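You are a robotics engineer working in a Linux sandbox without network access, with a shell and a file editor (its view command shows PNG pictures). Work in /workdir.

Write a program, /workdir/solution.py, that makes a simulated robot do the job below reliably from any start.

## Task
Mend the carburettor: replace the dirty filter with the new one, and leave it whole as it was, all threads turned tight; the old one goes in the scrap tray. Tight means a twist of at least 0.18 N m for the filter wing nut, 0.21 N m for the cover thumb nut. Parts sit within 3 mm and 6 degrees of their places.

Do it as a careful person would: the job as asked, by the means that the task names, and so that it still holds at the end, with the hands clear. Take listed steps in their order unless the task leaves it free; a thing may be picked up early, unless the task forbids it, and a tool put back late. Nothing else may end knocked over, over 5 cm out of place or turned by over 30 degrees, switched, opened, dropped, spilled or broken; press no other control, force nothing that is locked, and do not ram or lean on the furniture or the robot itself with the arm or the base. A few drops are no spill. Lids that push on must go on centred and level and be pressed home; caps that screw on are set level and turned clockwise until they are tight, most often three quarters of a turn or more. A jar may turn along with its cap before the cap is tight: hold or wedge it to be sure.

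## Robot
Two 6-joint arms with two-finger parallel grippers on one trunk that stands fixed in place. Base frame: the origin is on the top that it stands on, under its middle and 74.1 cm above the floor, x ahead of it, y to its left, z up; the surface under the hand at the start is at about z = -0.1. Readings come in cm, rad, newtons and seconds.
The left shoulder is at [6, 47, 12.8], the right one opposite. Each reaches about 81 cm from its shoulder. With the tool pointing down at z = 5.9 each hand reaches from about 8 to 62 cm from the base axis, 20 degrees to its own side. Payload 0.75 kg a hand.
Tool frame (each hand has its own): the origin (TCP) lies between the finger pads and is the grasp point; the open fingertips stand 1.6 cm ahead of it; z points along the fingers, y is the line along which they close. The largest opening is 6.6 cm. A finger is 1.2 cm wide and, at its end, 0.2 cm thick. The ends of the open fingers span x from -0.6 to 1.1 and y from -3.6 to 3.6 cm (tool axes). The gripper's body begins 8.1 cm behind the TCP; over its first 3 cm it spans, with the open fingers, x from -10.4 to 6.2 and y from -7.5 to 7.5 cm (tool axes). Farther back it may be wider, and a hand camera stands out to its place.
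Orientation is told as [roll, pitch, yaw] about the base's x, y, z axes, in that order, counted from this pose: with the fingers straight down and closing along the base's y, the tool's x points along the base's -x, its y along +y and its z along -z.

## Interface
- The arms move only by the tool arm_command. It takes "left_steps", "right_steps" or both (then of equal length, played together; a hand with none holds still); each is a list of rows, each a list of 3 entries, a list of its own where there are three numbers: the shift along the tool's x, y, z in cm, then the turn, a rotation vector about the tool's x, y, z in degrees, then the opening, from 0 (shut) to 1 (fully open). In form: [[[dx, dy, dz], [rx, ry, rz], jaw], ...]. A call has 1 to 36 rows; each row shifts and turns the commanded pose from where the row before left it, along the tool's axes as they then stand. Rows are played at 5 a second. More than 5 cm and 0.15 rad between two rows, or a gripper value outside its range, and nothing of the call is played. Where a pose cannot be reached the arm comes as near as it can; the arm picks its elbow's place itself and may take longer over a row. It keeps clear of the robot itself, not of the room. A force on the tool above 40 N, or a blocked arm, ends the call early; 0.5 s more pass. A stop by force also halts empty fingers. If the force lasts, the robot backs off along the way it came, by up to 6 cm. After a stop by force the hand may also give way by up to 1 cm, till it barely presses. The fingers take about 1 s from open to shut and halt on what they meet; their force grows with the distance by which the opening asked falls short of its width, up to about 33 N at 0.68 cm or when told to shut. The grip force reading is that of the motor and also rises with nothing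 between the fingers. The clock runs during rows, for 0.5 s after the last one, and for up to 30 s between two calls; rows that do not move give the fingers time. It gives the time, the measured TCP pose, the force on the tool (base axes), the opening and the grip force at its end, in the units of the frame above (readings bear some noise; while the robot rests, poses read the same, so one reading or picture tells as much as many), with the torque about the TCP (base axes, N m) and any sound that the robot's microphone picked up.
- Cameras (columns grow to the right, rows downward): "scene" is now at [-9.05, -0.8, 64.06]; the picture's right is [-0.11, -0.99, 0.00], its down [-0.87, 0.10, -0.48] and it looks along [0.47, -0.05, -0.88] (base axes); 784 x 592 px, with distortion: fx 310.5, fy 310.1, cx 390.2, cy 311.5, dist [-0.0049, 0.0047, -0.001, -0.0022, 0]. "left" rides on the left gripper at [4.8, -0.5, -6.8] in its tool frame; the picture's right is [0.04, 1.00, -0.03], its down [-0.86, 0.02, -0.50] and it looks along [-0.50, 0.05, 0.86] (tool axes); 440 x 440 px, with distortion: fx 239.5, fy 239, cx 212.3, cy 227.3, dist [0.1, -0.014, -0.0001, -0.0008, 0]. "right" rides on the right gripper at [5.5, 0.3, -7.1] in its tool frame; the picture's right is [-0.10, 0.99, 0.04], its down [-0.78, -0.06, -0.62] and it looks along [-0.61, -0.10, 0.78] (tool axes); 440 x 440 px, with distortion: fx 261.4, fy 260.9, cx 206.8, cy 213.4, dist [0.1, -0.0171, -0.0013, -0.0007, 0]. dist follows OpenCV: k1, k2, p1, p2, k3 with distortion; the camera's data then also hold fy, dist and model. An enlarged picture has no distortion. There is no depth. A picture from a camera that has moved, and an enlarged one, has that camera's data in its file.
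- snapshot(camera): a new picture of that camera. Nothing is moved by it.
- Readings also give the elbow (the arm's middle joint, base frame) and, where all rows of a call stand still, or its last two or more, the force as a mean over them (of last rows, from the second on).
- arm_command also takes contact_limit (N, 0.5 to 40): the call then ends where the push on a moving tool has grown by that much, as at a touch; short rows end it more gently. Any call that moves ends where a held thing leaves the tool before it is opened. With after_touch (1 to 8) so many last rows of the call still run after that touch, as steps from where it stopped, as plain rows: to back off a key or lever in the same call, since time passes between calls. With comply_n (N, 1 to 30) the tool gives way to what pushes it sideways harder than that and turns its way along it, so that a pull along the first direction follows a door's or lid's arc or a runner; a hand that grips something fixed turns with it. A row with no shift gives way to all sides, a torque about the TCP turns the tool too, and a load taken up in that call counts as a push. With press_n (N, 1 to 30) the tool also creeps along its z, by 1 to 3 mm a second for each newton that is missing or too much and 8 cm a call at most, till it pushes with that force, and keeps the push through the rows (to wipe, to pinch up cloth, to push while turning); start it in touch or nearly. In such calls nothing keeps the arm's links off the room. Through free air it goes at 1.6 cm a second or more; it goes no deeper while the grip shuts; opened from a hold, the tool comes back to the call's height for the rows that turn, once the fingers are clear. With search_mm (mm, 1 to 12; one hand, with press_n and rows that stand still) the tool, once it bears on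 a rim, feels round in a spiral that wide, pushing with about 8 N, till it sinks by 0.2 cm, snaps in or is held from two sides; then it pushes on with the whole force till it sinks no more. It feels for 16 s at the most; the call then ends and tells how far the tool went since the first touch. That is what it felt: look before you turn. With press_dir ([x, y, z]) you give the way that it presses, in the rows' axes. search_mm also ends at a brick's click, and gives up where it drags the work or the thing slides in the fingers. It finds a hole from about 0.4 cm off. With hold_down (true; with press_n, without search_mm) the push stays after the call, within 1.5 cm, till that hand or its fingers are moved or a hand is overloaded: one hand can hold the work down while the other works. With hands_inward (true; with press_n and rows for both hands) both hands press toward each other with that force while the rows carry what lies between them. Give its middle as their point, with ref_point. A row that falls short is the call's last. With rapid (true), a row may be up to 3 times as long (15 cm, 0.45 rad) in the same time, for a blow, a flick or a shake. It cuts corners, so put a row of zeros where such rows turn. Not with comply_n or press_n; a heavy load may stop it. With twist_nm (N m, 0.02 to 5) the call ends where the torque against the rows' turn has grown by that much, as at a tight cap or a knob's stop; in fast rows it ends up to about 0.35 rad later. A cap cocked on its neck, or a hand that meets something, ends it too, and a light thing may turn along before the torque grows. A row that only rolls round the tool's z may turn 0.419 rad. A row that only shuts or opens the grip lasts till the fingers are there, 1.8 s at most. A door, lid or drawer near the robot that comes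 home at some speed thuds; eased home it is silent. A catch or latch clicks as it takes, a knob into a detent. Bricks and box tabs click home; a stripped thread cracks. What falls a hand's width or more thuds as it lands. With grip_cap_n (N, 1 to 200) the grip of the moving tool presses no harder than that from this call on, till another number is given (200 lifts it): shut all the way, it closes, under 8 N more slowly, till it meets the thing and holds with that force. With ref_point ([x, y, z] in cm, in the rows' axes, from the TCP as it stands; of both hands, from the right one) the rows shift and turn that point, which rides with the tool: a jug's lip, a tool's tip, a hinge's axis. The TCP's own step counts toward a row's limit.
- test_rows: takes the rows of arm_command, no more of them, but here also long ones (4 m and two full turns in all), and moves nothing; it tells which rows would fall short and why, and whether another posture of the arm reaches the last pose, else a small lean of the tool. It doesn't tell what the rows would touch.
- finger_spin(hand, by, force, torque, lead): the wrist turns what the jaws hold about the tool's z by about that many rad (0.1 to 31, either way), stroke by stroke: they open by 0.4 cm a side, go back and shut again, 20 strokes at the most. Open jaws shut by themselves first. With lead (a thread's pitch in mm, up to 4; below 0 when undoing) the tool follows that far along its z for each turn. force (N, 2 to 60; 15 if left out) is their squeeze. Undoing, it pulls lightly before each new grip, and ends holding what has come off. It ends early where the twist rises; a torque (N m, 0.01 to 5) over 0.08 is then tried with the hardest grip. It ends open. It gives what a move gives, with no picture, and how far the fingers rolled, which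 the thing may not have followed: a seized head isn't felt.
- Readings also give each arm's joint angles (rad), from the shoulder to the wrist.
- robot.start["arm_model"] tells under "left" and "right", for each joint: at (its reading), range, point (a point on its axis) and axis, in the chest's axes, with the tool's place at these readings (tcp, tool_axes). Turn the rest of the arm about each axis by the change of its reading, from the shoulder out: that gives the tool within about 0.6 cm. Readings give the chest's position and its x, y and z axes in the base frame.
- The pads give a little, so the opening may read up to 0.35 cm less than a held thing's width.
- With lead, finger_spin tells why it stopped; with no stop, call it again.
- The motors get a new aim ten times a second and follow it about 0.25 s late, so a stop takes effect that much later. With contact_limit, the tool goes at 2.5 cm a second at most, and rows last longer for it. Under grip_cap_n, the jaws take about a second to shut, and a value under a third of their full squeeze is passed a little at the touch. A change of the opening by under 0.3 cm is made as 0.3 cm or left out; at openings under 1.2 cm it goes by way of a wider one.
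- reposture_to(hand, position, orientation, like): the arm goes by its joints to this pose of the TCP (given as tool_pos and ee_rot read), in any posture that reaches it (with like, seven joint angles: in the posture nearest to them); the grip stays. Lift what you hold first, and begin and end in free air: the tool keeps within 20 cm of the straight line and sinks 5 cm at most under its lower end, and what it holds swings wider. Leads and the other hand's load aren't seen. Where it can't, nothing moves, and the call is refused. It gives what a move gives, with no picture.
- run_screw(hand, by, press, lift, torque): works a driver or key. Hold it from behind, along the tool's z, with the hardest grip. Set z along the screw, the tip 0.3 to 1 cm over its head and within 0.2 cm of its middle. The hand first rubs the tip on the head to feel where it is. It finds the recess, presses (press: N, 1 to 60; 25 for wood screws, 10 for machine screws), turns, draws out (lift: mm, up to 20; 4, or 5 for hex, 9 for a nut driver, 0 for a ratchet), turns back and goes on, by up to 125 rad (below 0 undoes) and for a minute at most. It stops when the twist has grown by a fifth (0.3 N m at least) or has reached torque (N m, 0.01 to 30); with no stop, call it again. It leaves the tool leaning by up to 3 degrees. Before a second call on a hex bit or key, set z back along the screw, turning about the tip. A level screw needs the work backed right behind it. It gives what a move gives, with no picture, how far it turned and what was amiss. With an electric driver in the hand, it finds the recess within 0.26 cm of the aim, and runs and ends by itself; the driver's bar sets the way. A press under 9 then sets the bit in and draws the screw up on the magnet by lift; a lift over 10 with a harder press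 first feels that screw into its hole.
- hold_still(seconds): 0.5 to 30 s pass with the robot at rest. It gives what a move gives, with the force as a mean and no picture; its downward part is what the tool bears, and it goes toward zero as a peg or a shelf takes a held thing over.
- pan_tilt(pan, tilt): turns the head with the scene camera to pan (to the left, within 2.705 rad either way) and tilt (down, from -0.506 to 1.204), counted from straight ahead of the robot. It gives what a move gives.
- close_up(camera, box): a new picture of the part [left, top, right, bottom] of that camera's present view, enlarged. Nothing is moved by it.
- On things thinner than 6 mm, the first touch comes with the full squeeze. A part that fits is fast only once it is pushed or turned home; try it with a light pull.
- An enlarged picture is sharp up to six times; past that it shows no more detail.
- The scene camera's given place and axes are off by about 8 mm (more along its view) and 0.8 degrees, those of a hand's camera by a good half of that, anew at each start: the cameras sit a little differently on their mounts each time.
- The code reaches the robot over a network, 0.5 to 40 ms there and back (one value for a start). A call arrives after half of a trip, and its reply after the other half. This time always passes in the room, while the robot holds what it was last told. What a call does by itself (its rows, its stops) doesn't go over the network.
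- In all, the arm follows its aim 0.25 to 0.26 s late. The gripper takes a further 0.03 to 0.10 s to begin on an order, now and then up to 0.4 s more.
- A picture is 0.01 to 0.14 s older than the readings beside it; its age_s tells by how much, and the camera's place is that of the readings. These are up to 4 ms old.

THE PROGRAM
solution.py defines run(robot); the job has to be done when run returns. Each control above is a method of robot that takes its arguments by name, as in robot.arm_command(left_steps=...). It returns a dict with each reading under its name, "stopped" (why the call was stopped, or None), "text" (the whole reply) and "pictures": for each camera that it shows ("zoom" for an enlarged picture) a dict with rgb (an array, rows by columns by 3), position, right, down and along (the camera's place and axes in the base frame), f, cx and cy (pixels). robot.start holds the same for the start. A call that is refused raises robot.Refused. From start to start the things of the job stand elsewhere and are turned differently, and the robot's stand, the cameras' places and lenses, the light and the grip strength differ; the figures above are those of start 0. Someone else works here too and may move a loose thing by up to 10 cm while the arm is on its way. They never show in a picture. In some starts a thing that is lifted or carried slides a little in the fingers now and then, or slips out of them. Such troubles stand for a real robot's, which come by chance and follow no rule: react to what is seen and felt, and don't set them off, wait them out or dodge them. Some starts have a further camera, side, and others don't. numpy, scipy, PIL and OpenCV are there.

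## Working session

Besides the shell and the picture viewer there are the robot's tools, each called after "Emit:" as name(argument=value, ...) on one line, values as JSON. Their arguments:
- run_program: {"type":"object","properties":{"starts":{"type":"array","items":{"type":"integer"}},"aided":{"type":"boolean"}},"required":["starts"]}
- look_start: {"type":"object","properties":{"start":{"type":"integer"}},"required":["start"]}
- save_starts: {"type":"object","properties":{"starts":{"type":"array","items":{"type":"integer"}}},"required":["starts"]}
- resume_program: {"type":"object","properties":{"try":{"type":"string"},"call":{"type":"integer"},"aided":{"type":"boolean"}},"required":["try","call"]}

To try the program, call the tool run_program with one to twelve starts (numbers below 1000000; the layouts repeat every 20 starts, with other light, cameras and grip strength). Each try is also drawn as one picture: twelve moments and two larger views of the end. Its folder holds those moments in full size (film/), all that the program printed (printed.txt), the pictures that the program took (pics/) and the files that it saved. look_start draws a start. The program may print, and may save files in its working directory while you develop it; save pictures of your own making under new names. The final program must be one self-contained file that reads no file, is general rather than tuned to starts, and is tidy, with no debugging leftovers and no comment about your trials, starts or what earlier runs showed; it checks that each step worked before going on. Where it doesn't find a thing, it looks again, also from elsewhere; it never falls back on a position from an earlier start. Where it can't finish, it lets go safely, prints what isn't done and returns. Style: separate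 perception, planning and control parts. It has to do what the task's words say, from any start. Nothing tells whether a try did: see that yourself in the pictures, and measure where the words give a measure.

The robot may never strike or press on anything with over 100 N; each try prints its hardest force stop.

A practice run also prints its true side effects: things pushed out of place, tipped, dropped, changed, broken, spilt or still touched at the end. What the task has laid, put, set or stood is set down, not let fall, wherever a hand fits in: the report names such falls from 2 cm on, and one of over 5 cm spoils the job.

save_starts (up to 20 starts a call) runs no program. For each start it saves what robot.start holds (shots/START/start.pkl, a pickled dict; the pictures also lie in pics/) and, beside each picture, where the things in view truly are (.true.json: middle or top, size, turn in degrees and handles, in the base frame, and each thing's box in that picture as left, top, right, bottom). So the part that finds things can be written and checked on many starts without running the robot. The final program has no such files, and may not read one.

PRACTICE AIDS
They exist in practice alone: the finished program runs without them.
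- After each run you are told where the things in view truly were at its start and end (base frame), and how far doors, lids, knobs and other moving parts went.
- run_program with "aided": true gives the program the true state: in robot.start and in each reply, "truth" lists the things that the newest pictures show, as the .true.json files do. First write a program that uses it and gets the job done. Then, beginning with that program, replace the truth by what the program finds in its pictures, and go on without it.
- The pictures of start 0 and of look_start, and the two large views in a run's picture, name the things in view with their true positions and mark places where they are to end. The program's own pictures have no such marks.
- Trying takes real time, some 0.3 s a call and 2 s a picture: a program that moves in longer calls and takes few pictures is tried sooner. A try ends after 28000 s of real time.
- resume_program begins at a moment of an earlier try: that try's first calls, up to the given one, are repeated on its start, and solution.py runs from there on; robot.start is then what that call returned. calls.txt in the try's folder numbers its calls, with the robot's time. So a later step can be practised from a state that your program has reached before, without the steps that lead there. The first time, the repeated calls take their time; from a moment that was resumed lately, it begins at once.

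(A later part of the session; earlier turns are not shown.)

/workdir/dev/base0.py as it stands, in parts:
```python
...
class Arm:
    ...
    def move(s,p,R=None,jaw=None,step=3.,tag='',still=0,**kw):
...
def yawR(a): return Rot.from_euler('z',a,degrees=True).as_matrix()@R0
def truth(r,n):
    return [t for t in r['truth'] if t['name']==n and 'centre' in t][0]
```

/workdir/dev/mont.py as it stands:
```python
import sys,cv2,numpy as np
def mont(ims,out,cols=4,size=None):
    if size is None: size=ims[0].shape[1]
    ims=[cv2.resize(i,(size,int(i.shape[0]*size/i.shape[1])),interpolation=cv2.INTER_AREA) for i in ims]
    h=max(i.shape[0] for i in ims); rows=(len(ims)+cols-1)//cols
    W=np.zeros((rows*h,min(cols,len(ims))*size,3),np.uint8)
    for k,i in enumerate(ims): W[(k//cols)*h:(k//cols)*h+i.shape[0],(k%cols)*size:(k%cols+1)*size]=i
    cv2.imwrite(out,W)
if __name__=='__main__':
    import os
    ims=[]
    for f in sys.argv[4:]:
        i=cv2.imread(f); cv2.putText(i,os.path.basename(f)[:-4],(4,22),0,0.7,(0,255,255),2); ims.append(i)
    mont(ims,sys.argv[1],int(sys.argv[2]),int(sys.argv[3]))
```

```bash
cd /workdir; cat > dev/fric.py <<'EOF'
import numpy as np,pickle,cv2
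from scipy.spatial.transform import Rotation as Rot
np.set_printoptions(precision=3,suppress=True,linewidth=170)
L1=np.hypot(30,6);L2=30;L3=20;S=np.array([6,47,12.8])
def Rz(a):return cv2.Rodrigues(np.array([0,0,a],float))[0]
def Ry(a):return cv2.Rodrigues(np.array([0,a,0],float))[0]
def ik(p,R):
    w=p-L3*R[:,2]-S; a=np.arctan2(w[1],w[0]); d=np.linalg.norm(w); el=np.arcsin(w[2]/d)
    u=el+np.arccos((L1**2+d*d-L2**2)/(2*L1*d)); b=np.pi-np.arccos((L1**2+L2**2-d*d)/(2*L1*L2))
    F=Rz(a)@Ry(np.pi/2-u+b); M=F.T@R
    q5=np.arccos(M[2,2]);q4=np.arctan2(M[1,2],M[0,2]);q6=np.arctan2(M[2,1],-M[2,0])
    return np.array([a,np.pi/2-u,b,q4,q5,q6])
def fk(q):
    R=Rz(q[0]);A=[R[:,2],R[:,1],R[:,1]];R=R@Ry(q[1]);E=S+L1*R[:,2];R=R@Ry(q[2]);W=E+L2*R[:,2];A.append(R[:,2]);R=R@Rz(q[3]);A.append(R[:,1]);R=R@Ry(q[4]);A.append(R[:,2]);R=R@Rz(q[5])
    p=W+L3*R[:,2];P=[S,S,E,W,W,W]
    return p,R,np.array([np.r_[np.cross(a,p-o),a] for a,o in zip(A,P)]).T
if __name__=='__main__':
  for s in (0,20,40):
    L=pickle.load(open(f'runs/005_start{s}/log.pkl','rb'))['log']
    Q=np.array([ik(e['p'],e['R']) for e in L]);C=np.array([ik(e['cp'],e['cR']) for e in L]);Qr=np.array([e['q'] for e in L])[:,[0,1,3,4,5,6]]
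    sg=np.array([-1,1,1,-1,1,-1]);print((Q-sg*Qr).mean(0),(Q-sg*Qr).std(0)*1000)
    T=np.array([fk(q)[2].T@np.r_[np.array(e['F'])/100,e['M']] for q,e in zip(Q,L)])
    E=(C-Q)*1000
    for j in range(6):
        G=np.array([[fk(q)[2][2,j]] for q in Q])/100 if j in(1,2,3,4) else np.zeros((len(Q),1))
        X=np.c_[-T[:,j],G,np.ones(len(Q))];k=np.linalg.lstsq(X,E[:,j],rcond=None)[0]
        st=np.linspace(.0005,.004,3000); pw=[abs(np.exp(2j*np.pi*Q[:,j]/x).mean()) for x in st]
        print(j,'k',k,'res',(E[:,j]-X@k).std().round(2),'E pct',np.percentile(E[:,j],[5,25,50,75,95]).round(1),'T',np.percentile(T[:,j],[5,25,75,95]).round(2),'quant',st[np.argmax(pw)].round(5),max(pw).round(2))
    if s==0: print(np.c_[E,-T][:13].round(2))
EOF
python3 dev/fric.py
```

```text
[-0.     0.196 -0.196  0.001  0.    -0.001] [0.79  0.875 1.216 1.016 1.137 1.473]
0 k [8.605 0.    1.965] res 3.66 E pct [-6.4 -0.8  3.9  4.6  6.9] T [-0.4  -0.19  0.13  0.5 ] quant 0.00063 0.4
1 k [-3.791 39.782 16.294] res 8.27 E pct [-18.5   0.3   2.6   7.7  12.8] T [-0.87 -0.37  0.77  1.22] quant 0.00292 0.42
2 k [  3.021 107.028  28.223] res 5.68 E pct [-19.7 -13.2  -5.    0.7   5.3] T [-2.67 -1.44  2.24  2.54] quant 0.00279 0.37
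3 k [-2.673  8.532  0.414] res 4.06 E pct [-4.9 -1.8 -0.1  1.7  7.2] T [-0.31 -0.14  0.07  0.22] quant 0.00397 0.38
4 k [  0.136 -38.238   1.313] res 4.08 E pct [-4.7 -0.4  1.6  5.   8.3] T [-2.1  -0.96  1.29  1.77] quant 0.00087 0.39
5 k [71.163  0.    -0.26 ] res 5.75 E pct [-13.3  -6.6   2.9   6.7  11.3] T [-0.11 -0.09  0.08  0.12] quant 0.0021 0.46
[[  5.79  12.25  -2.76  -2.43   0.14   6.91   0.04   0.87   0.58  -0.05   0.01   0.08]
 [  4.92   7.55   3.71  -1.86  -1.53   9.38  -0.08   1.38   1.15  -0.11   0.29   0.1 ]
 [ -0.74 -19.22   6.67  -1.58  -3.02  -1.13  -0.11   0.41   2.6   -0.09   2.18  -0.09]
 [  2.8  -24.82  14.6   -1.52  -4.94   1.48   0.02   0.38   2.68  -0.01   2.12  -0.07]
 [  4.52   4.57 -13.05  -1.61   5.93   9.17   0.12  -0.56  -2.26   0.05  -1.77   0.13]
 [  7.14 -19.32   3.46  -2.5    3.1   11.72  -0.05   0.14   2.5   -0.04   2.     0.08]
 [ -0.77   9.84 -13.53  -1.63   1.14   0.87  -0.15  -0.95  -2.55  -0.07  -1.77  -0.1 ]
 [ -2.1   11.12 -17.63  -1.06   4.78  -2.42  -0.12  -1.22  -2.71  -0.07  -2.16  -0.12]
 [  4.03 -15.75   4.22  -1.02   0.4    7.78   0.11   0.4    2.87   0.02   2.45   0.1 ]
 [  4.37   7.49  -7.37  -1.82   0.93   6.74   0.26  -1.11  -2.79   0.06  -2.2    0.07]
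 [  4.35 -13.7   -0.78  -2.11   1.64   6.87  -0.04   0.86   2.73  -0.05   2.03   0.03]
 [  4.99 -12.24  -2.39  -1.54   2.65   7.75  -0.33   0.57   2.64  -0.17   1.99   0.1 ]
 [  5.08   1.44 -19.04  -2.23   8.36   7.6    0.15  -1.38  -1.9    0.04  -0.92   0.09]]
[ 0.     0.196 -0.197  0.     0.    -0.001] [0.791 1.021 1.241 1.014 1.294 1.431]
0 k [11.21   0.     2.046] res 3.3 E pct [-4.7 -1.5  3.8  5.1  8.5] T [-0.34 -0.18  0.08  0.46] quant 0.0033 0.36
1 k [-3.749 52.189 19.707] res 7.65 E pct [-19.   -4.6   1.8   6.8  11.8] T [-0.85 -0.46  0.6   1.4 ] quant 0.00359 0.38
2 k [  3.05  137.761  39.099] res 3.95 E pct [-17.7 -11.6  -1.9   1.1   8.9] T [-2.76 -1.37  1.72  2.67] quant 0.00288 0.37
3 k [  0.71  -21.576  -0.691] res 3.17 E pct [-4.  -2.5 -1.6 -0.2  6.4] T [-0.24 -0.13  0.02  0.19] quant 0.00104 0.44
4 k [ -0.215 -67.279  -1.722] res 3.47 E pct [-5.9 -3.2 -1.   2.3  7.3] T [-2.18 -0.99  0.95  1.73] quant 0.00062 0.36
5 k [62.898  0.     1.083] res 4.41 E pct [-8.5 -4.4  4.   8.  10.5] T [-0.12 -0.1   0.07  0.09] quant 0.00302 0.41
[-0.     0.196 -0.196  0.001  0.    -0.001] [0.868 0.902 1.453 1.371 1.265 1.808]
0 k [ 5.413  0.    -0.475] res 4.45 E pct [-10.   -2.1   0.9   1.1   7.2] T [-0.45 -0.3   0.15  0.55] quant 0.00319 0.53
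1 k [-4.846 58.885 22.579] res 8.64 E pct [-19.8  -5.7   0.4  10.   14.8] T [-0.72 -0.36  0.56  1.19] quant 0.00176 0.46
2 k [  3.103 166.937  47.141] res 6.8 E pct [-19.8 -13.4  -3.6   2.5   9.4] T [-2.84 -1.24  1.68  2.7 ] quant 0.00089 0.39
3 k [ -4.481 -34.78    2.458] res 5.12 E pct [-5.8  0.7  1.8  2.8  9.9] T [-0.35 -0.16  0.04  0.27] quant 0.00056 0.43
4 k [ -0.47  -34.132   0.486] res 4.97 E pct [-6.4 -1.9  1.4  3.8  8.6] T [-2.29 -1.01  0.91  1.82] quant 0.00198 0.47
5 k [82.394  0.    -2.741] res 7.85 E pct [-19.1  -5.9   1.3   5.5  14.2] T [-0.12 -0.1   0.09  0.11] quant 0.00189 0.45
```

```bash
cd /workdir; cat dev/base0.py > solution.py; sed -n '1,/^if __name__/p' dev/fric.py | sed '$d' >> solution.py; cat >> solution.py <<'EOF'
import sys,io
def run(robot):
    so=sys.stdout; sys.stdout=open('log.txt','w')
    A=Arm(robot,'left'); B=Arm(robot,'right'); log=[]
    B.move([30,-45,32])
    c=np.array(truth(robot.start,'cover thumb nut')['centre'])
    P=c+[0,0,6]
    A.move(P+[0,0,2],yawR(-50)); A.move(P,still=2)
    q=ik(A.cp,A.cR)
    def step(d,**k):
        nonlocal q
        q=q+d; p,R,_=fk(q); A.move(p,R,**k); log.append((q,ik(A.p,A.R),A.r['left_ft_force']))
    step(0)
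    for pat in ([1,1,-1,1,1,1],[1,1,1,-1,-1,1]):
        for s,n in ((-1,10),(1,14),(-1,12)):
            for i in range(n): step(s*.003*np.array(pat))
    for i in range(4): step(0,still=5)
    pickle.dump(log,open('log.pkl','wb')); sys.stdout.close(); sys.stdout=so
EOF
```

```text
(no output)
```

Emit:
run_program(starts=[0,6,14], aided=true)

```text
start 0: the program ran to its end; ended at 65 s after 80 calls; force stops 0; side effects: none; picture: runs/006_start0/film.png
truly, at the start (base frame, cm): new filter middle [17.5, 2.0, 2.8], turned 49.0 degrees; filter cover middle [30.7, 7.7, 13.3], turned -93.0 degrees; cover thumb nut middle [30.7, 7.7, 18.8], turned 178.0 degrees; scrap tray top [23.3, -22.6, 0.3], turned -91.0 degrees; leaflet middle [47.5, 7.2, 13.2], turned -96.0 degrees; scrap tray middle [23.3, -22.6, 1.5], turned -91.0 degrees
truly, at the end (base frame, cm): new filter middle [17.5, 2.0, 2.8], turned 49.0 degrees; filter cover middle [30.7, 7.7, 13.3], turned -93.0 degrees; cover thumb nut middle [30.7, 7.7, 18.8], turned 178.0 degrees; scrap tray top [23.3, -22.6, 0.3], turned -91.0 degrees; leaflet middle [47.5, 7.2, 13.2], turned -96.0 degrees; scrap tray middle [23.3, -22.6, 1.5], turned -91.0 degrees

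start 6: the program ran to its end; ended at 66 s after 80 calls; force stops 0; side effects: none; picture: runs/006_start6/film.png
truly, at the start (base frame, cm): new filter middle [32.5, -6.6, 2.4], turned -30.0 degrees; filter cover middle [22.9, 12.0, 12.9], turned -89.0 degrees; cover thumb nut middle [22.9, 12.0, 18.3], turned -89.0 degrees; scrap tray top [18.4, -17.0, -0.1], turned -94.0 degrees; scrap tray middle [18.4, -17.0, 1.1], turned -94.0 degrees; leaflet middle [49.9, 3.2, 12.8], turned -85.0 degrees
truly, at the end (base frame, cm): new filter middle [32.5, -6.6, 2.4], turned -30.0 degrees; filter cover middle [22.9, 12.0, 12.9], turned -89.0 degrees; cover thumb nut middle [22.9, 12.0, 18.3], turned -89.0 degrees; scrap tray top [18.4, -17.0, -0.1], turned -94.0 degrees; leaflet middle [49.9, 3.2, 12.8], turned -85.0 degrees; scrap tray middle [18.4, -17.0, 1.1], turned -94.0 degrees

start 14: the program ran to its end; ended at 62 s after 80 calls; force stops 0; side effects: none; picture: runs/006_start14/film.png
truly, at the start (base frame, cm): new filter middle [27.3, 16.9, 2.1], turned -161.0 degrees; filter cover middle [18.8, 12.0, 12.6], turned -88.0 degrees; cover thumb nut middle [18.8, 12.0, 18.1], turned 53.0 degrees; scrap tray top [12.8, -16.4, -0.4], turned -91.0 degrees; leaflet middle [43.9, 24.7, 12.5], turned -96.0 degrees
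truly, at the end (base frame, cm): new filter middle [27.3, 16.9, 2.1], turned -161.0 degrees; filter cover middle [18.8, 12.0, 12.6], turned -88.0 degrees; cover thumb nut middle [18.8, 12.0, 18.1], turned 53.0 degrees; scrap tray top [12.8, -16.4, -0.4], turned -91.0 degrees; leaflet middle [43.9, 24.7, 12.5], turned -96.0 degrees; scrap tray middle [12.8, -16.4, 0.8], turned -91.0 degrees
```

```bash
cd /workdir; cat > dev/plotfr.py <<'EOF'
import numpy as np,pickle,cv2
W=np.full((3*260,6*250,3),255,np.uint8)
for r,s in enumerate((0,6,14)):
    L=pickle.load(open(f'runs/006_start{s}/log.pkl','rb'))
    C=np.array([l[0] for l in L]);Q=np.array([l[1] for l in L])
    for j in range(6):
        m=C[:,j].mean()
        for y in (-20,-10,0,10,20): cv2.line(W,(j*250+5,r*260+130-y*4),(j*250+240,r*260+130-y*4),(220,220,220))
        for D,col in((C,(255,0,0)),(Q,(0,0,255))):
            pts=np.c_[j*250+5+np.arange(len(D))*3,r*260+130-(D[:,j]-m)*4000]
            cv2.polylines(W,[(pts*16).astype(np.int32)],False,col,1,cv2.LINE_AA,4)
cv2.imwrite('/tmp/a.png',W)
EOF
python3 dev/plotfr.py
```

```text
(no output)
```

View /tmp/a.png

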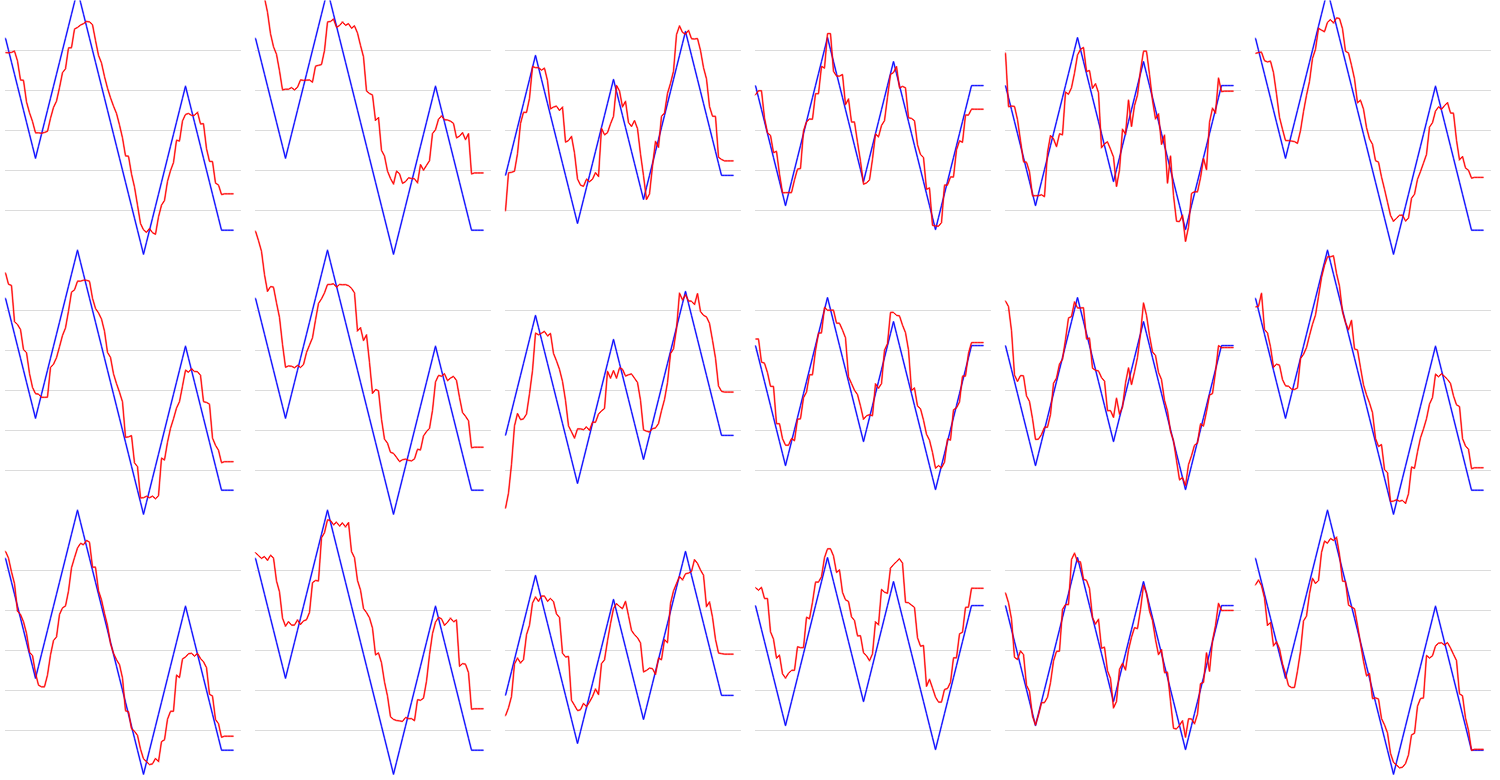

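```bash
cd /workdir; cat > dev/base1.py <<'EOF'
import numpy as np, pickle, cv2, sys
from scipy.spatial.transform import Rotation as Rot
np.set_printoptions(precision=2,suppress=True,linewidth=200)
R0=np.diag([-1.,1,-1]); UP=np.array([0,0,1.])
L1=np.hypot(30,6);L2=30;L3=20
def rot(v): return cv2.Rodrigues(np.asarray(v,float))[0]
def rvec(R): return Rot.from_matrix(R).as_rotvec()
def Rz(a):return rot([0,0,a])
def Ry(a):return rot([0,a,0])
def ik(S,p,R):
    w=p-L3*R[:,2]-S; a=np.arctan2(w[1],w[0]); d=np.linalg.norm(w); el=np.arcsin(w[2]/d); d=min(d,L1+L2-1e-3)
    u=el+np.arccos((L1**2+d*d-L2**2)/(2*L1*d)); b=np.pi-np.arccos((L1**2+L2**2-d*d)/(2*L1*L2))
    M=(Rz(a)@Ry(np.pi/2-u+b)).T@R
    return np.array([a,np.pi/2-u,b,np.arctan2(M[1,2],M[0,2]),np.arccos(M[2,2]),np.arctan2(M[2,1],-M[2,0])])
def fk(S,q):
    R=Rz(q[0])@Ry(q[1]);E=S+L1*R[:,2];R=R@Ry(q[2]);W=E+L2*R[:,2];R=R@Rz(q[3])@Ry(q[4])@Rz(q[5])
    return W+L3*R[:,2],R
LOG=open('log.txt','w')
def log(*a): print(*a,file=LOG,flush=True)
class Arm:
    def __init__(s,robot,h,off=np.zeros(6),base=np.zeros(3)):
        s.robot=robot; s.h=h; s.S=np.array([6,47 if h=='left' else -47,12.8]); s.off=np.array(off); s.base=np.array(base)
        s.take(robot.start); s.resync(); s.jaw=s.r[h+'_finger_gap']/6.6 if s.r[h+'_grip_force']<3 else 0.0; s.jaw=min(s.jaw,1)
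    def resync(s): s.cp,s.cR=s.rp.copy(),s.rR.copy()
    def true(s,p,R):
        p,R=fk(s.S,ik(s.S,p,R)+s.off); return p+s.base,R
    def read(s,p,R): return fk(s.S,ik(s.S,p-s.base,R)-s.off)
    def take(s,r):
        s.r=r; s.rp=np.array(r[s.h+'_tool_pos'],float); s.rR=Rot.from_euler('xyz',r[s.h+'_ee_rot']).as_matrix()@R0
        s.p,s.R=s.true(s.rp,s.rR)
    def upd(s,r,tag=''):
        s.take(r)
        std=('clock','left_','right_','chest','head','left joints','right joints')
        extra=' | '.join(l for l in r['text'].split('\n') if not l.startswith(std))
        log(f"{tag:6s} t={r['clock']:.1f} p={s.p} z={np.degrees(s.R[:2,2])} yaw={np.degrees(np.arctan2(-s.R[1,0],-s.R[0,0])):.0f} e={s.rp-s.cp} F={r[s.h+'_ft_force']} Mz={r[s.h+'_moment'][2]} gap={r[s.h+'_finger_gap']} gf={r[s.h+'_grip_force']} {r['stopped'] or ''} {extra}")
    def down(s,p,yaw=0,tilt=0):
        a=np.arctan2(p[1]-s.S[1],p[0]-s.S[0]); return Rz(a)@Ry(-np.radians(tilt))@Rz(np.radians(yaw))@R0
    def send(s,poses,tag='',still=0,**kw):
        rows=[]
        for p,R in poses:
            rows.append([(s.cR.T@(p-s.cp)).tolist(),np.degrees(rvec(s.cR.T@R)).tolist(),float(s.jaw)]); s.cp,s.cR=p,R
        rows+=[[[0,0,0],[0,0,0],float(s.jaw)]]*still
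        for i in range(0,len(rows),36):
            r=s.robot.arm_command(**{s.h+'_steps':rows[i:i+36]},**kw); s.upd(r,tag)
            if r['stopped']: s.resync(); break
        return r
    def move(s,p,R=None,jaw=None,step=2.5,**kw):
        p0,Ra=s.true(s.cp,s.cR); p=np.array(p,float); R=Ra if R is None else R
        if jaw is not None: s.jaw=jaw
        v=rvec(Ra.T@R); n=int(max(1,np.ceil(np.linalg.norm(p-p0)/step),np.ceil(np.linalg.norm(v)/0.13)))
        return s.send([s.read(p0+(p-p0)*t,Ra@rot(v*t)) for t in np.arange(1,n+1)/n],**kw)
    def shift(s,d,**kw): return s.move(s.true(s.cp,s.cR)[0]+d,**kw)
    def grip(s,jaw,**kw):
        s.jaw=jaw; return s.send([],still=1,tag='grip',**kw)
    def settle(s,p,tol=.04,ztol=.15):
        for i in range(12):
            e=p-s.p
            if np.hypot(*e[:2])<tol and abs(e[2])<ztol: break
            cp,cR=s.cp.copy(),s.cR
            if abs(e[2])>ztol: cp[2]+=e[2]*.8
            if np.hypot(*e[:2])>.25: cp[:2]+=e[:2]*.8
            else:
                dR=rot(np.cross(cR[:,2],[e[0],e[1],0])/L3); cp=cp+(dR-np.eye(3))@cR[:,2]*L3; cR=dR@cR
            s.send([(cp,cR)],tag='settle')
    def spin(s,**kw):
        r=s.robot.finger_spin(hand=s.h,**kw); s.upd(r,'spin'); s.resync(); return r
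def truth(r,n):
    t=[t for t in r['truth'] if t['name']==n and 'centre' in t]
    return t[0] if t else None
def zoom(robot,cam,X,half,names=()):
    p=robot.snapshot(camera=cam)['pictures'][cam]
    Y=np.array([p['right'],p['down'],p['along']])@(np.array(X)-p['position']); u=Y[:2]/Y[2]*p['f']+[p['cx'],p['cy']]; h=half*p['f']/Y[2]
    H,W=p['rgb'].shape[:2]; u=np.clip(u,h,[W-h,H-h])
    r=robot.close_up(camera=cam,box=[int(v) for v in (u[0]-h,u[1]-h,u[0]+h,u[1]+h)])
    log('   truth',cam,[(t['name'],t['centre'],t['yaw'],t['tilt']) for t in r['truth'] if 'centre' in t and any(k in t['name'] for k in names)])
    return r
def setup(robot):
    A=Arm(robot,'left',np.radians([.92,.2,-.24,-3.04,-1.86,0]),[-.73,.22,-.18]); B=Arm(robot,'right'); return A,B
C=np.array([30.7,7.7,0])
EOF
cat dev/base1.py > solution.py; cat >> solution.py <<'EOF'
def run(robot):
    A,B=setup(robot)
    d=C-B.S; d[2]=0; d/=np.linalg.norm(d)
    B.move([22,-25,30]); B.move(C-19*d+[0,0,20],B.down(C,tilt=50))
    A.move(C+[0,0,24],A.down(C),still=2); A.settle(C+[0,0,24])
    zoom(robot,'right',C+[0,0,22],5); zoom(robot,'left',A.rp-[0,0,4],6)
    A.grip(.65)
    A.shift([0,0,-2.2],step=.5); A.settle(C+[0,0,21.8]); 
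    A.shift([0,0,-1.8],step=.5); A.settle(C+[0,0,19.9]); 
    zoom(robot,'right',C+[0,0,20],4); zoom(robot,'left',A.rp-[0,0,1],3)
    A.grip(0,grip_cap_n=20)
    zoom(robot,'right',C+[0,0,20],4); zoom(robot,'left',A.rp-[0,0,1],3,['thumb'])
    for i in range(8):
        r=A.spin(by=-6.28,lead=-0.8,force=25)
        zoom(robot,'right',C+[0,0,20],4,['cover'])
        if r['left_grip_force']>3: break
    log(r['text'])
EOF
```

```text
(no output)
```

Emit:
run_program(starts=[0], aided=true)

```text
start 0: the program ran to its end; ended at 82 s after 42 calls; force stops 0; side effects: none; picture: runs/007_start0/film.png
truly, at the start (base frame, cm): new filter middle [17.5, 2.0, 2.8], turned 49.0 degrees; filter cover middle [30.7, 7.7, 13.3], turned -93.0 degrees; cover thumb nut middle [30.7, 7.7, 18.8], turned 178.0 degrees; scrap tray top [23.3, -22.6, 0.3], turned -91.0 degrees; leaflet middle [47.5, 7.2, 13.2], turned -96.0 degrees; scrap tray middle [23.3, -22.6, 1.5], turned -91.0 degrees
truly, at the end (base frame, cm): new filter middle [17.5, 2.0, 2.8], turned 49.0 degrees; filter cover middle [30.7, 7.7, 13.3], turned -93.0 degrees; cover thumb nut middle [30.7, 7.7, 18.9], turned -32.0 degrees; scrap tray top [23.3, -22.6, 0.3], turned -91.0 degrees; leaflet middle [47.5, 7.2, 13.2], turned -96.0 degrees; scrap tray middle [23.3, -22.6, 1.5], turned -91.0 degrees
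```

```bash
cd /workdir; D=$(ls -d runs/* | tail -1); cat $D/log.txt | cut -c1-420; ls $D/pics | grep zoom.png | tr '\n' ' '; python3 dev/mont.py /tmp/a.png 4 380 $(ls $D/pics/*zoom.png | head -6) $(ls $D/pics/*zoom.png | tail -2)
```

```text
       t=1.8 p=[ 21.94 -24.89  30.07] z=[-0.68 -0.92] yaw=0 e=[-0.06  0.11  0.07] F=[1.8, 4.2, 3.6] Mz=-0.1 gap=6.59 gf=0.1  
       t=4.5 p=[22.67 -9.52 20.46] z=[18.15 40.18] yaw=66 e=[-0.21  0.1   0.46] F=[-0.8, 1.4, 2.7] Mz=-0.05 gap=6.59 gf=0.1  
       t=7.0 p=[30.43  7.52 24.23] z=[ 0.18 -0.36] yaw=-58 e=[-0.27 -0.18  0.22] F=[2.0, -3.3, 3.1] Mz=0.09 gap=6.59 gf=0.1  
settle t=7.7 p=[30.61  7.58 24.14] z=[ 0.22 -0.41] yaw=-58 e=[-0.31 -0.26  0.31] F=[0.1, -2.2, 2.4] Mz=0.1 gap=6.59 gf=0.0  
settle t=8.4 p=[30.77  7.66 23.93] z=[ 0.52 -0.15] yaw=-58 e=[-0.24 -0.3   0.1 ] F=[0.5, -2.5, 2.5] Mz=0.07 gap=6.59 gf=0.0  
settle t=9.1 p=[30.76  7.7  23.94] z=[ 0.44 -0.01] yaw=-58 e=[-0.18 -0.3   0.11] F=[1.2, -2.6, 3.5] Mz=0.04 gap=6.59 gf=0.0  
settle t=10.0 p=[30.66  7.81 23.94] z=[-0.02  0.3 ] yaw=-58 e=[-0.22 -0.19  0.11] F=[-0.7, -0.3, 0.8] Mz=0.08 gap=6.59 gf=0.1  
settle t=10.7 p=[30.7   7.79 23.93] z=[0.07 0.15] yaw=-58 e=[-0.22 -0.09  0.11] F=[-2.5, 3.4, -1.4] Mz=0.07 gap=6.59 gf=0.0  
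settle t=11.6 p=[30.78  7.63 23.88] z=[ 0.3  -0.32] yaw=-58 e=[-0.14 -0.16  0.07] F=[-0.7, 0.7, 0.5] Mz=0.09 gap=6.59 gf=0.1  
settle t=12.5 p=[30.71  7.69 23.79] z=[ 0.02 -0.09] yaw=-58 e=[-0.13 -0.17 -0.03] F=[0.4, -0.6, 0.1] Mz=0.11 gap=6.59 gf=0.0  
settle t=13.2 p=[30.6   7.83 23.82] z=[-0.23  0.3 ] yaw=-58 e=[-0.24 -0.04 -0.16] F=[-3.4, 5.8, -5.3] Mz=0.05 gap=6.59 gf=0.0  
settle t=13.9 p=[30.65  7.72 24.19] z=[ 0.05 -0.13] yaw=-58 e=[-0.29 -0.02  0.07] F=[-5.5, 9.0, -4.6] Mz=0.1 gap=6.59 gf=0.0  
settle t=14.6 p=[30.67  7.7  24.2 ] z=[ 0.04 -0.21] yaw=-58 e=[-0.32 -0.02  0.22] F=[-2.1, 3.1, -0.9] Mz=0.07 gap=6.59 gf=0.1  
settle t=15.3 p=[30.82  7.55 24.1 ] z=[ 0.41 -0.59] yaw=-58 e=[-0.2  -0.17  0.28] F=[0.5, -2.7, 2.4] Mz=0.1 gap=6.59 gf=0.0  
settle t=16.0 p=[30.76  7.62 23.93] z=[ 0.25 -0.35] yaw=-58 e=[-0.13 -0.24  0.1 ] F=[1.3, -2.8, 2.0] Mz=0.07 gap=6.59 gf=0.1  
   truth right []
   truth left []
grip   t=17.0 p=[30.7  7.7 23.9] z=[-0.01 -0.04] yaw=-58 e=[-0.19 -0.16  0.08] F=[1.4, -3.7, 2.3] Mz=0.12 gap=4.3 gf=0.0  
       t=18.5 p=[30.78  7.54 21.29] z=[-0.38  0.47] yaw=-58 e=[-0.12 -0.32 -0.33] F=[5.4, -7.8, 3.9] Mz=0.01 gap=4.3 gf=0.2  
settle t=19.2 p=[30.65  7.8  21.29] z=[-0.75  1.26] yaw=-58 e=[-0.17 -0.22 -0.73] F=[-0.1, 1.3, -3.5] Mz=0.03 gap=4.3 gf=0.0  
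settle t=19.9 p=[30.68  7.8  21.77] z=[-0.63  0.99] yaw=-58 e=[-0.19 -0.12 -0.66] F=[-1.6, 2.6, -2.8] Mz=0.08 gap=4.3 gf=0.0  
settle t=20.7 p=[30.73  7.68 21.86] z=[-0.42  0.65] yaw=-58 e=[-0.17 -0.14 -0.56] F=[2.0, -2.7, -0.3] Mz=0.07 gap=4.3 gf=0.1  
       t=22.0 p=[30.79  7.57 19.91] z=[-0.43  0.63] yaw=-58 e=[-0.1  -0.25 -0.71] F=[5.2, -10.7, 2.9] Mz=0.01 gap=4.3 gf=0.1  
settle t=22.7 p=[30.75  7.63 19.93] z=[-0.51  0.86] yaw=-58 e=[-0.05 -0.32 -0.7 ] F=[4.2, -7.3, 1.2] Mz=0.09 gap=4.3 gf=0.0  
settle t=23.4 p=[30.71  7.72 19.93] z=[-0.71  1.07] yaw=-58 e=[-0.04 -0.3  -0.7 ] F=[4.9, -8.3, 1.8] Mz=0.05 gap=4.3 gf=0.1  
   truth right []
   truth left []
grip   t=24.8 p=[30.63  7.82 19.93] z=[-0.95  1.12] yaw=-58 e=[-0.12 -0.2  -0.7 ] F=[4.7, -8.9, 3.2] Mz=0.03 gap=3.0 gf=19.4  
   truth right []
   truth left [('cover thumb nut', [30.7, 7.7, 18.8], 178.0, 0)]
spin   t=78.3 p=[30.89  7.67 22.71] z=[-0.82  0.99] yaw=118 e=[ 0.12 -0.36  2.08] F=[-0.2, -1.3, -0.9] Mz=0.04 gap=6.55 gf=0.1 the force on the tool changed by as much as was asked; the commanded pose is now the measured one stopped: the force on the tool changed by as much as was asked; the commanded pose is now the measured one | fingers rolled: -2.653 | strokes: 4
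   truth right [('filter cover', [30.7, 7.7, 13.3], -93.0, 0), ('cover thumb nut', [30.7, 7.7, 18.9], -32.0, 0)]
spin   t=82.1 p=[30.9   7.61 22.57] z=[-0.74  0.84] yaw=118 e=[ 0.01 -0.06 -0.14] F=[5.2, -8.3, 3.4] Mz=-0.05 gap=0.0 gf=16.1 the jaws are shut, and hold nothing fingers rolled: 0.0 | strokes: 0 | stopped: the jaws are shut, and hold nothing
   truth right [('filter cover', [30.7, 7.7, 13.3], -93.0, 0), ('cover thumb nut', [30.7, 7.7, 18.9], -32.0, 0)]
clock: 82.1
left_tool_pos: [31.47, 8.17, 22.84]
left_ee_rot: [-0.045, -0.056, 2.06]
left_ft_force: [5.2, -8.3, 3.4]
left_mean force: [5.28, -8.76, 2.95]
left_moment: [0.04, 0.11, -0.05]
left_finger_gap: 0.0
left_grip_force: 16.1
left_joint angles: [1.012, 0.429, 0.0, 0.969, -0.051, 1.796, 3.06]
left_elbow: [15.51, 31.79, 37.61]
right_tool_pos: [22.69, -9.57, 20.4]
right_ee_rot: [-0.007, -0.878, 1.154]
right_ft_force: [0.0, 0.6, -0.1]
right_mean force: [-0.38, 0.61, -0.18]
right_moment: [0.01, 0.01, -0.01]
right_finger_gap: 6.59
right_grip_force: 0.1
right_joint angles: [1.155, -0.281, 0.0, 2.196, -0.026, 0.351, 0.026]
right_elbow: [4.9, -49.39, 43.3]
chest position: [-0.01, -0.0, 12.8]
chest axes: [[1.0, 0.0, 0.0], [0.0, 1.0, 0.0], [0.0, 0.0, 1.0]]
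head pan, tilt: [-0.115, 1.073]
fingers rolled: 0.0
strokes: 0
stopped: the jaws are shut, and hold nothing
019_zoom.png 021_zoom.png 032_zoom.png 034_zoom.png 038_zoom.png 040_zoom.png 044_zoom.png 047_zoom.png 
```

View /tmp/a.png

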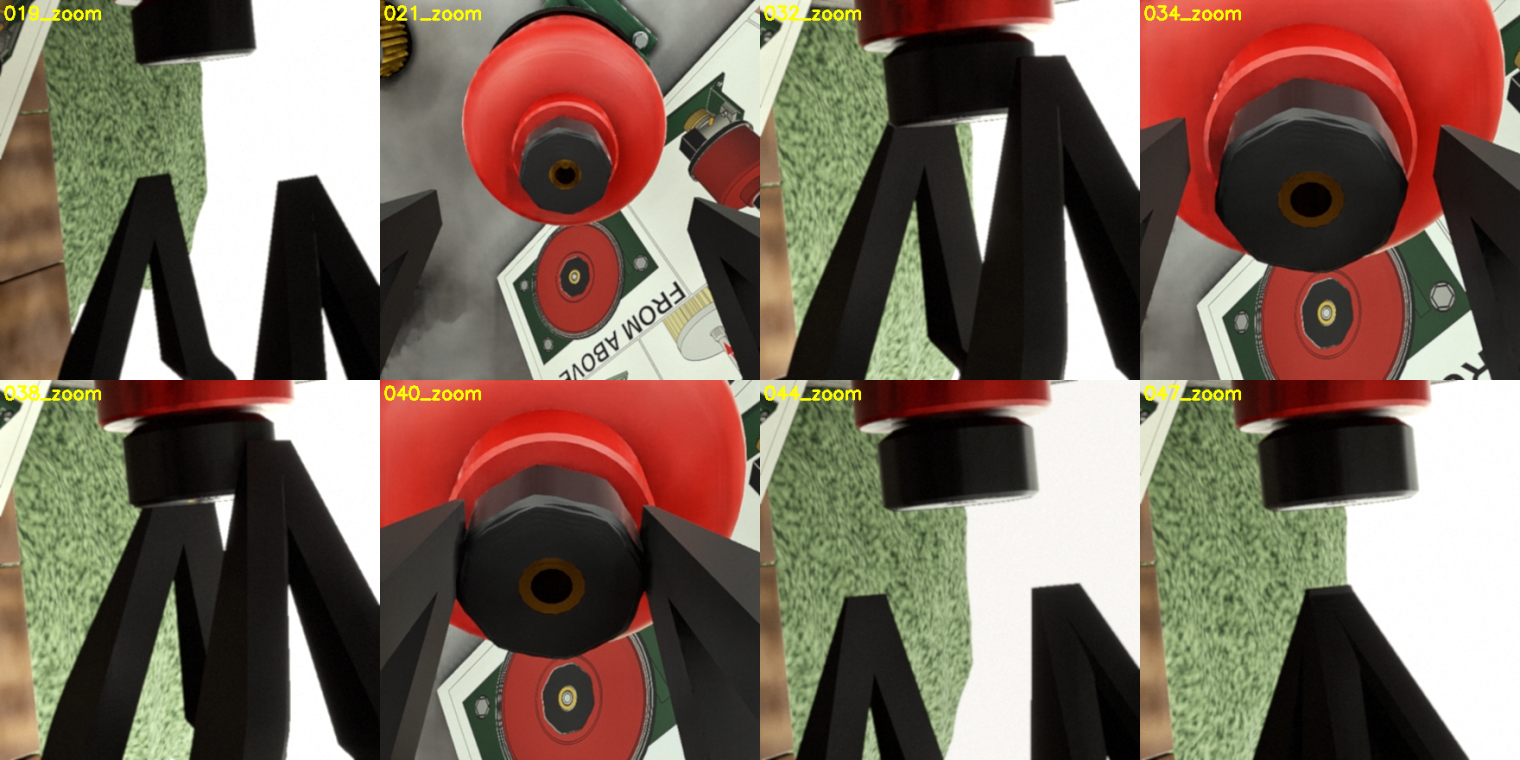

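```bash
cd /workdir; sed -n '28,38p' runs/007_start0/calls.txt; cat dev/base1.py > solution.py; cat >> solution.py <<'EOF'
def roll(A,deg,rise=0,step=20,**kw):
    n=int(np.ceil(abs(deg)/step)); p,R=A.cp,A.cR
    return A.send([(p+UP*rise*t,R@Rz(np.radians(deg)*t)) for t in np.arange(1,n+1)/n],tag='roll',**kw)
def q6(A): return np.degrees(ik(A.S,A.cp,A.cR)[5])
def run(robot):
    A,B=setup(robot)
    A.cp=A.rp-[-0.12,-0.2,-0.7]
    log(list(robot.start))
    roll(A,-160-q6(A)); zoom(robot,'right',C+[0,0,20],4,['cover'])
    for i in range(8):
        z=A.p[2]
        A.grip(.7); roll(A,324); A.grip(0,grip_cap_n=25); roll(A,-324,rise=.1)
        zoom(robot,'right',C+[0,0,20],4,['cover'])
        z=A.p[2]; A.shift([0,0,1.2],step=.3,tag='pull'); 
        if A.p[2]>z+.4: break
        A.shift([0,0,-1.2],step=.3)
    zoom(robot,'right',C+[0,0,20],4,['cover'])
    A.shift([0,0,1.5],step=.3)
    zoom(robot,'right',C+[0,0,20],4,['cover']); zoom(robot,'left',A.rp-[0,0,1],3,['thumb'])
EOF
```

```text
28 23.4 s snapshot
29 23.4 s close_up
30 23.4 s snapshot
31 23.4 s close_up
32 24.8 s arm_command
33 24.8 s snapshot
34 24.8 s close_up
35 24.8 s snapshot
36 24.8 s close_up
37 78.3 s finger_spin
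38 78.3 s snapshot
```

Emit:
resume_program(try="007_start0", call=32, aided=true)

```text
start 0: the program ran to its end; ended at 91 s after 49 calls; force stops 0; side effects: af knob is still touched; picture: runs/008_start0/film.png
truly, at the start (base frame, cm): new filter middle [17.5, 2.0, 2.8], turned 49.0 degrees; filter cover middle [30.7, 7.7, 13.3], turned -93.0 degrees; cover thumb nut middle [30.7, 7.7, 18.8], turned 178.0 degrees; scrap tray top [23.3, -22.6, 0.3], turned -91.0 degrees; leaflet middle [47.5, 7.2, 13.2], turned -96.0 degrees; scrap tray middle [23.3, -22.6, 1.5], turned -91.0 degrees
truly, at the end (base frame, cm): new filter middle [17.5, 2.0, 2.8], turned 49.0 degrees; filter cover middle [30.7, 7.7, 13.3], turned -93.0 degrees; filter wing nut middle [30.7, 7.7, 15.4], turned -93.0 degrees; cover thumb nut middle [30.7, 7.8, 22.7], turned 125.0 degrees; scrap tray top [23.3, -22.6, 0.3], turned -91.0 degrees; leaflet middle [47.5, 7.2, 13.2], turned -96.0 degrees; scrap tray middle [23.3, -22.6, 1.5], turned -91.0 degrees
```

```bash
cd /workdir; D=$(ls -d runs/* | tail -1); echo $D; cat $D/log.txt | cut -c1-220; ls $D/pics | grep zoom.png | tr '\n' ' '; python3 dev/mont.py /tmp/a.png 4 300 $(ls $D/pics/*zoom.png | tail -8)
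```

```text
runs/008_start0
['stopped', 'text', 'clock', 'left_tool_pos', 'left_ee_rot', 'left_ft_force', 'left_mean force', 'left_moment', 'left_finger_gap', 'left_grip_force', 'left_joint angles', 'left_elbow', 'right_tool_pos', 'right_ee_rot', '
roll   t=27.1 p=[30.73  7.41 19.97] z=[-0.59  0.12] yaw=102 e=[-0.03 -0.59 -0.66] F=[4.6, -7.5, 0.0] Mz=-0.14 gap=3.0 gf=19.1  
   truth right [('filter cover', [30.7, 7.7, 13.3], -93.0, 0), ('cover thumb nut', [30.7, 7.7, 18.9], -22.0, 0)]
grip   t=28.0 p=[30.62  7.69 19.95] z=[-0.91  0.84] yaw=103 e=[-0.14 -0.31 -0.67] F=[3.5, -6.0, 0.2] Mz=-0.15 gap=4.59 gf=0.0  
roll   t=31.9 p=[30.62  7.85 19.98] z=[-0.91  1.29] yaw=140 e=[-0.14 -0.15 -0.63] F=[2.0, -4.4, 0.5] Mz=0.09 gap=4.59 gf=0.0  
grip   t=33.2 p=[30.57  7.76 19.97] z=[-0.97  1.07] yaw=139 e=[-0.19 -0.24 -0.65] F=[2.7, -4.4, -0.3] Mz=0.04 gap=2.88 gf=22.8  
roll   t=37.1 p=[30.69  7.82 20.04] z=[-1.03  0.97] yaw=102 e=[-0.07 -0.18 -0.68] F=[-0.1, -0.1, -3.6] Mz=-0.13 gap=2.88 gf=22.6  
   truth right [('filter cover', [30.7, 7.7, 13.3], -93.0, 0), ('cover thumb nut', [30.7, 7.7, 18.9], -57.0, 0)]
pull   t=38.5 p=[30.7   7.79 20.06] z=[-1.41  1.84] yaw=102 e=[-0.05 -0.21 -1.85] F=[-5.0, 5.9, -24.3] Mz=-0.06 gap=2.88 gf=23.0  
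       t=39.8 p=[30.69  7.82 20.05] z=[-1.13  1.37] yaw=103 e=[-0.07 -0.18 -0.66] F=[5.9, -10.4, 2.6] Mz=-0.06 gap=2.88 gf=22.8  
grip   t=40.7 p=[30.68  7.75 20.26] z=[-0.8   0.92] yaw=103 e=[-0.08 -0.25 -0.46] F=[6.0, -10.0, 3.4] Mz=-0.06 gap=4.58 gf=0.1  
roll   t=44.6 p=[30.7   7.8  20.26] z=[-0.8   1.05] yaw=140 e=[-0.06 -0.2  -0.46] F=[0.9, -2.8, -0.7] Mz=0.09 gap=4.58 gf=0.0  
grip   t=45.9 p=[30.62  7.71 20.23] z=[-0.92  0.87] yaw=139 e=[-0.14 -0.29 -0.49] F=[2.8, -3.8, 0.2] Mz=0.06 gap=2.95 gf=22.8  
roll   t=49.9 p=[30.7   7.75 20.35] z=[-0.83  0.72] yaw=102 e=[-0.06 -0.25 -0.47] F=[-2.1, 1.1, -1.5] Mz=-0.14 gap=2.88 gf=20.0  
   truth right [('filter cover', [30.7, 7.7, 13.3], -93.0, 0), ('cover thumb nut', [30.7, 7.7, 19.0], -99.0, 0)]
pull   t=51.2 p=[30.72  7.74 20.37] z=[-1.36  1.56] yaw=103 e=[-0.04 -0.26 -1.64] F=[-3.4, 5.8, -19.2] Mz=-0.11 gap=2.88 gf=19.7  
       t=52.5 p=[30.7   7.75 20.37] z=[-1.12  1.26] yaw=103 e=[-0.06 -0.25 -0.45] F=[4.9, -7.8, 2.7] Mz=-0.1 gap=2.88 gf=20.6  
grip   t=53.4 p=[30.76  7.78 20.36] z=[-1.02  1.29] yaw=103 e=[-0.01 -0.22 -0.45] F=[3.1, -6.1, 1.0] Mz=0.01 gap=4.58 gf=0.1  
roll   t=57.3 p=[30.68  7.82 20.35] z=[-1.    1.07] yaw=139 e=[-0.08 -0.18 -0.47] F=[2.1, -4.4, 0.1] Mz=0.12 gap=4.58 gf=0.1  
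grip   t=58.6 p=[30.6   7.72 20.33] z=[-0.97  1.07] yaw=139 e=[-0.16 -0.28 -0.49] F=[2.4, -5.6, 0.6] Mz=0.05 gap=3.0 gf=22.6  
roll   t=62.5 p=[30.7   7.92 20.43] z=[-1.24  1.22] yaw=102 e=[-0.07 -0.08 -0.49] F=[1.9, -2.5, -0.2] Mz=-0.11 gap=2.87 gf=18.7  
   truth right [('filter cover', [30.7, 7.7, 13.3], -93.0, 0), ('cover thumb nut', [30.7, 7.7, 19.1], -146.0, 0)]
pull   t=63.9 p=[30.7   7.9  20.46] z=[-1.65  1.95] yaw=102 e=[-0.06 -0.1  -1.65] F=[-5.6, 8.4, -20.9] Mz=-0.06 gap=2.87 gf=18.3  
       t=65.2 p=[30.69  7.92 20.44] z=[-1.32  1.5 ] yaw=102 e=[-0.08 -0.08 -0.47] F=[3.5, -7.4, 3.5] Mz=-0.11 gap=2.87 gf=18.2  
grip   t=66.5 p=[30.81  7.84 20.48] z=[-0.85  1.14] yaw=103 e=[ 0.04 -0.16 -0.44] F=[4.6, -7.5, 2.9] Mz=-0.07 gap=4.56 gf=0.1  
roll   t=70.4 p=[30.78  7.84 20.53] z=[-0.91  1.  ] yaw=139 e=[ 0.01 -0.16 -0.39] F=[5.0, -8.3, 1.5] Mz=0.09 gap=4.56 gf=0.1  
grip   t=71.8 p=[30.58  7.75 20.54] z=[-1.02  0.98] yaw=139 e=[-0.18 -0.25 -0.38] F=[2.0, -5.5, 0.8] Mz=0.09 gap=3.0 gf=22.1  
roll   t=75.7 p=[30.7   7.86 20.67] z=[-1.06  0.96] yaw=102 e=[-0.07 -0.14 -0.35] F=[4.1, -6.6, 3.2] Mz=-0.14 gap=2.88 gf=19.4  
   truth right [('filter cover', [30.7, 7.7, 13.3], -93.0, 0), ('cover thumb nut', [30.7, 7.7, 19.2], 170.0, 0)]
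pull   t=77.0 p=[30.71  7.84 20.7 ] z=[-1.56  1.56] yaw=102 e=[-0.05 -0.16 -1.51] F=[-4.3, 6.0, -17.3] Mz=-0.09 gap=2.88 gf=19.2  
       t=78.3 p=[30.7   7.86 20.69] z=[-1.18  1.36] yaw=102 e=[-0.07 -0.14 -0.32] F=[5.4, -9.1, 2.5] Mz=-0.05 gap=2.88 gf=18.8  
grip   t=79.2 p=[30.78  7.82 20.72] z=[-0.94  1.06] yaw=103 e=[ 0.01 -0.18 -0.3 ] F=[5.2, -6.5, 1.5] Mz=-0.09 gap=4.58 gf=0.0  
roll   t=83.2 p=[30.79  7.89 20.66] z=[-0.8   1.13] yaw=140 e=[ 0.02 -0.11 -0.36] F=[1.7, -4.5, -1.3] Mz=0.1 gap=4.58 gf=0.1  
grip   t=84.5 p=[30.56  7.76 20.65] z=[-1.12  0.9 ] yaw=139 e=[-0.2  -0.24 -0.37] F=[3.7, -8.7, 2.3] Mz=0.06 gap=3.01 gf=22.7  
roll   t=88.4 p=[30.71  7.91 20.83] z=[-1.12  1.24] yaw=102 e=[-0.06 -0.09 -0.29] F=[-2.4, 3.2, 0.5] Mz=-0.08 gap=2.86 gf=26.3  
   truth right [('filter cover', [30.7, 7.7, 13.3], -93.0, 0), ('cover thumb nut', [30.7, 7.7, 19.3], 124.0, 1)]
pull   t=89.7 p=[30.74  7.97 22.1 ] z=[-0.78  0.98] yaw=102 e=[-0.02 -0.03 -0.22] F=[-2.5, 2.5, -3.3] Mz=-0.09 gap=2.86 gf=25.3  
   truth right [('filter cover', [30.7, 7.7, 13.3], -93.0, 0), ('cover thumb nut', [30.8, 7.7, 20.6], 125.0, 1)]
       t=91.2 p=[30.63  8.11 24.19] z=[-0.54  0.59] yaw=102 e=[-0.13  0.11  0.37] F=[-5.0, 7.5, -3.8] Mz=-0.05 gap=2.86 gf=25.8  
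   truth right [('filter cover', [30.7, 7.7, 13.3], -93.0, 0), ('cover thumb nut', [30.7, 7.8, 22.7], 125.0, 1)]
   truth left [('cover thumb nut', [30.7, 7.8, 22.7], 125.0, 1)]
040_zoom.png 048_zoom.png 058_zoom.png 068_zoom.png 078_zoom.png 088_zoom.png 091_zoom.png 094_zoom.png 096_zoom.png 
```

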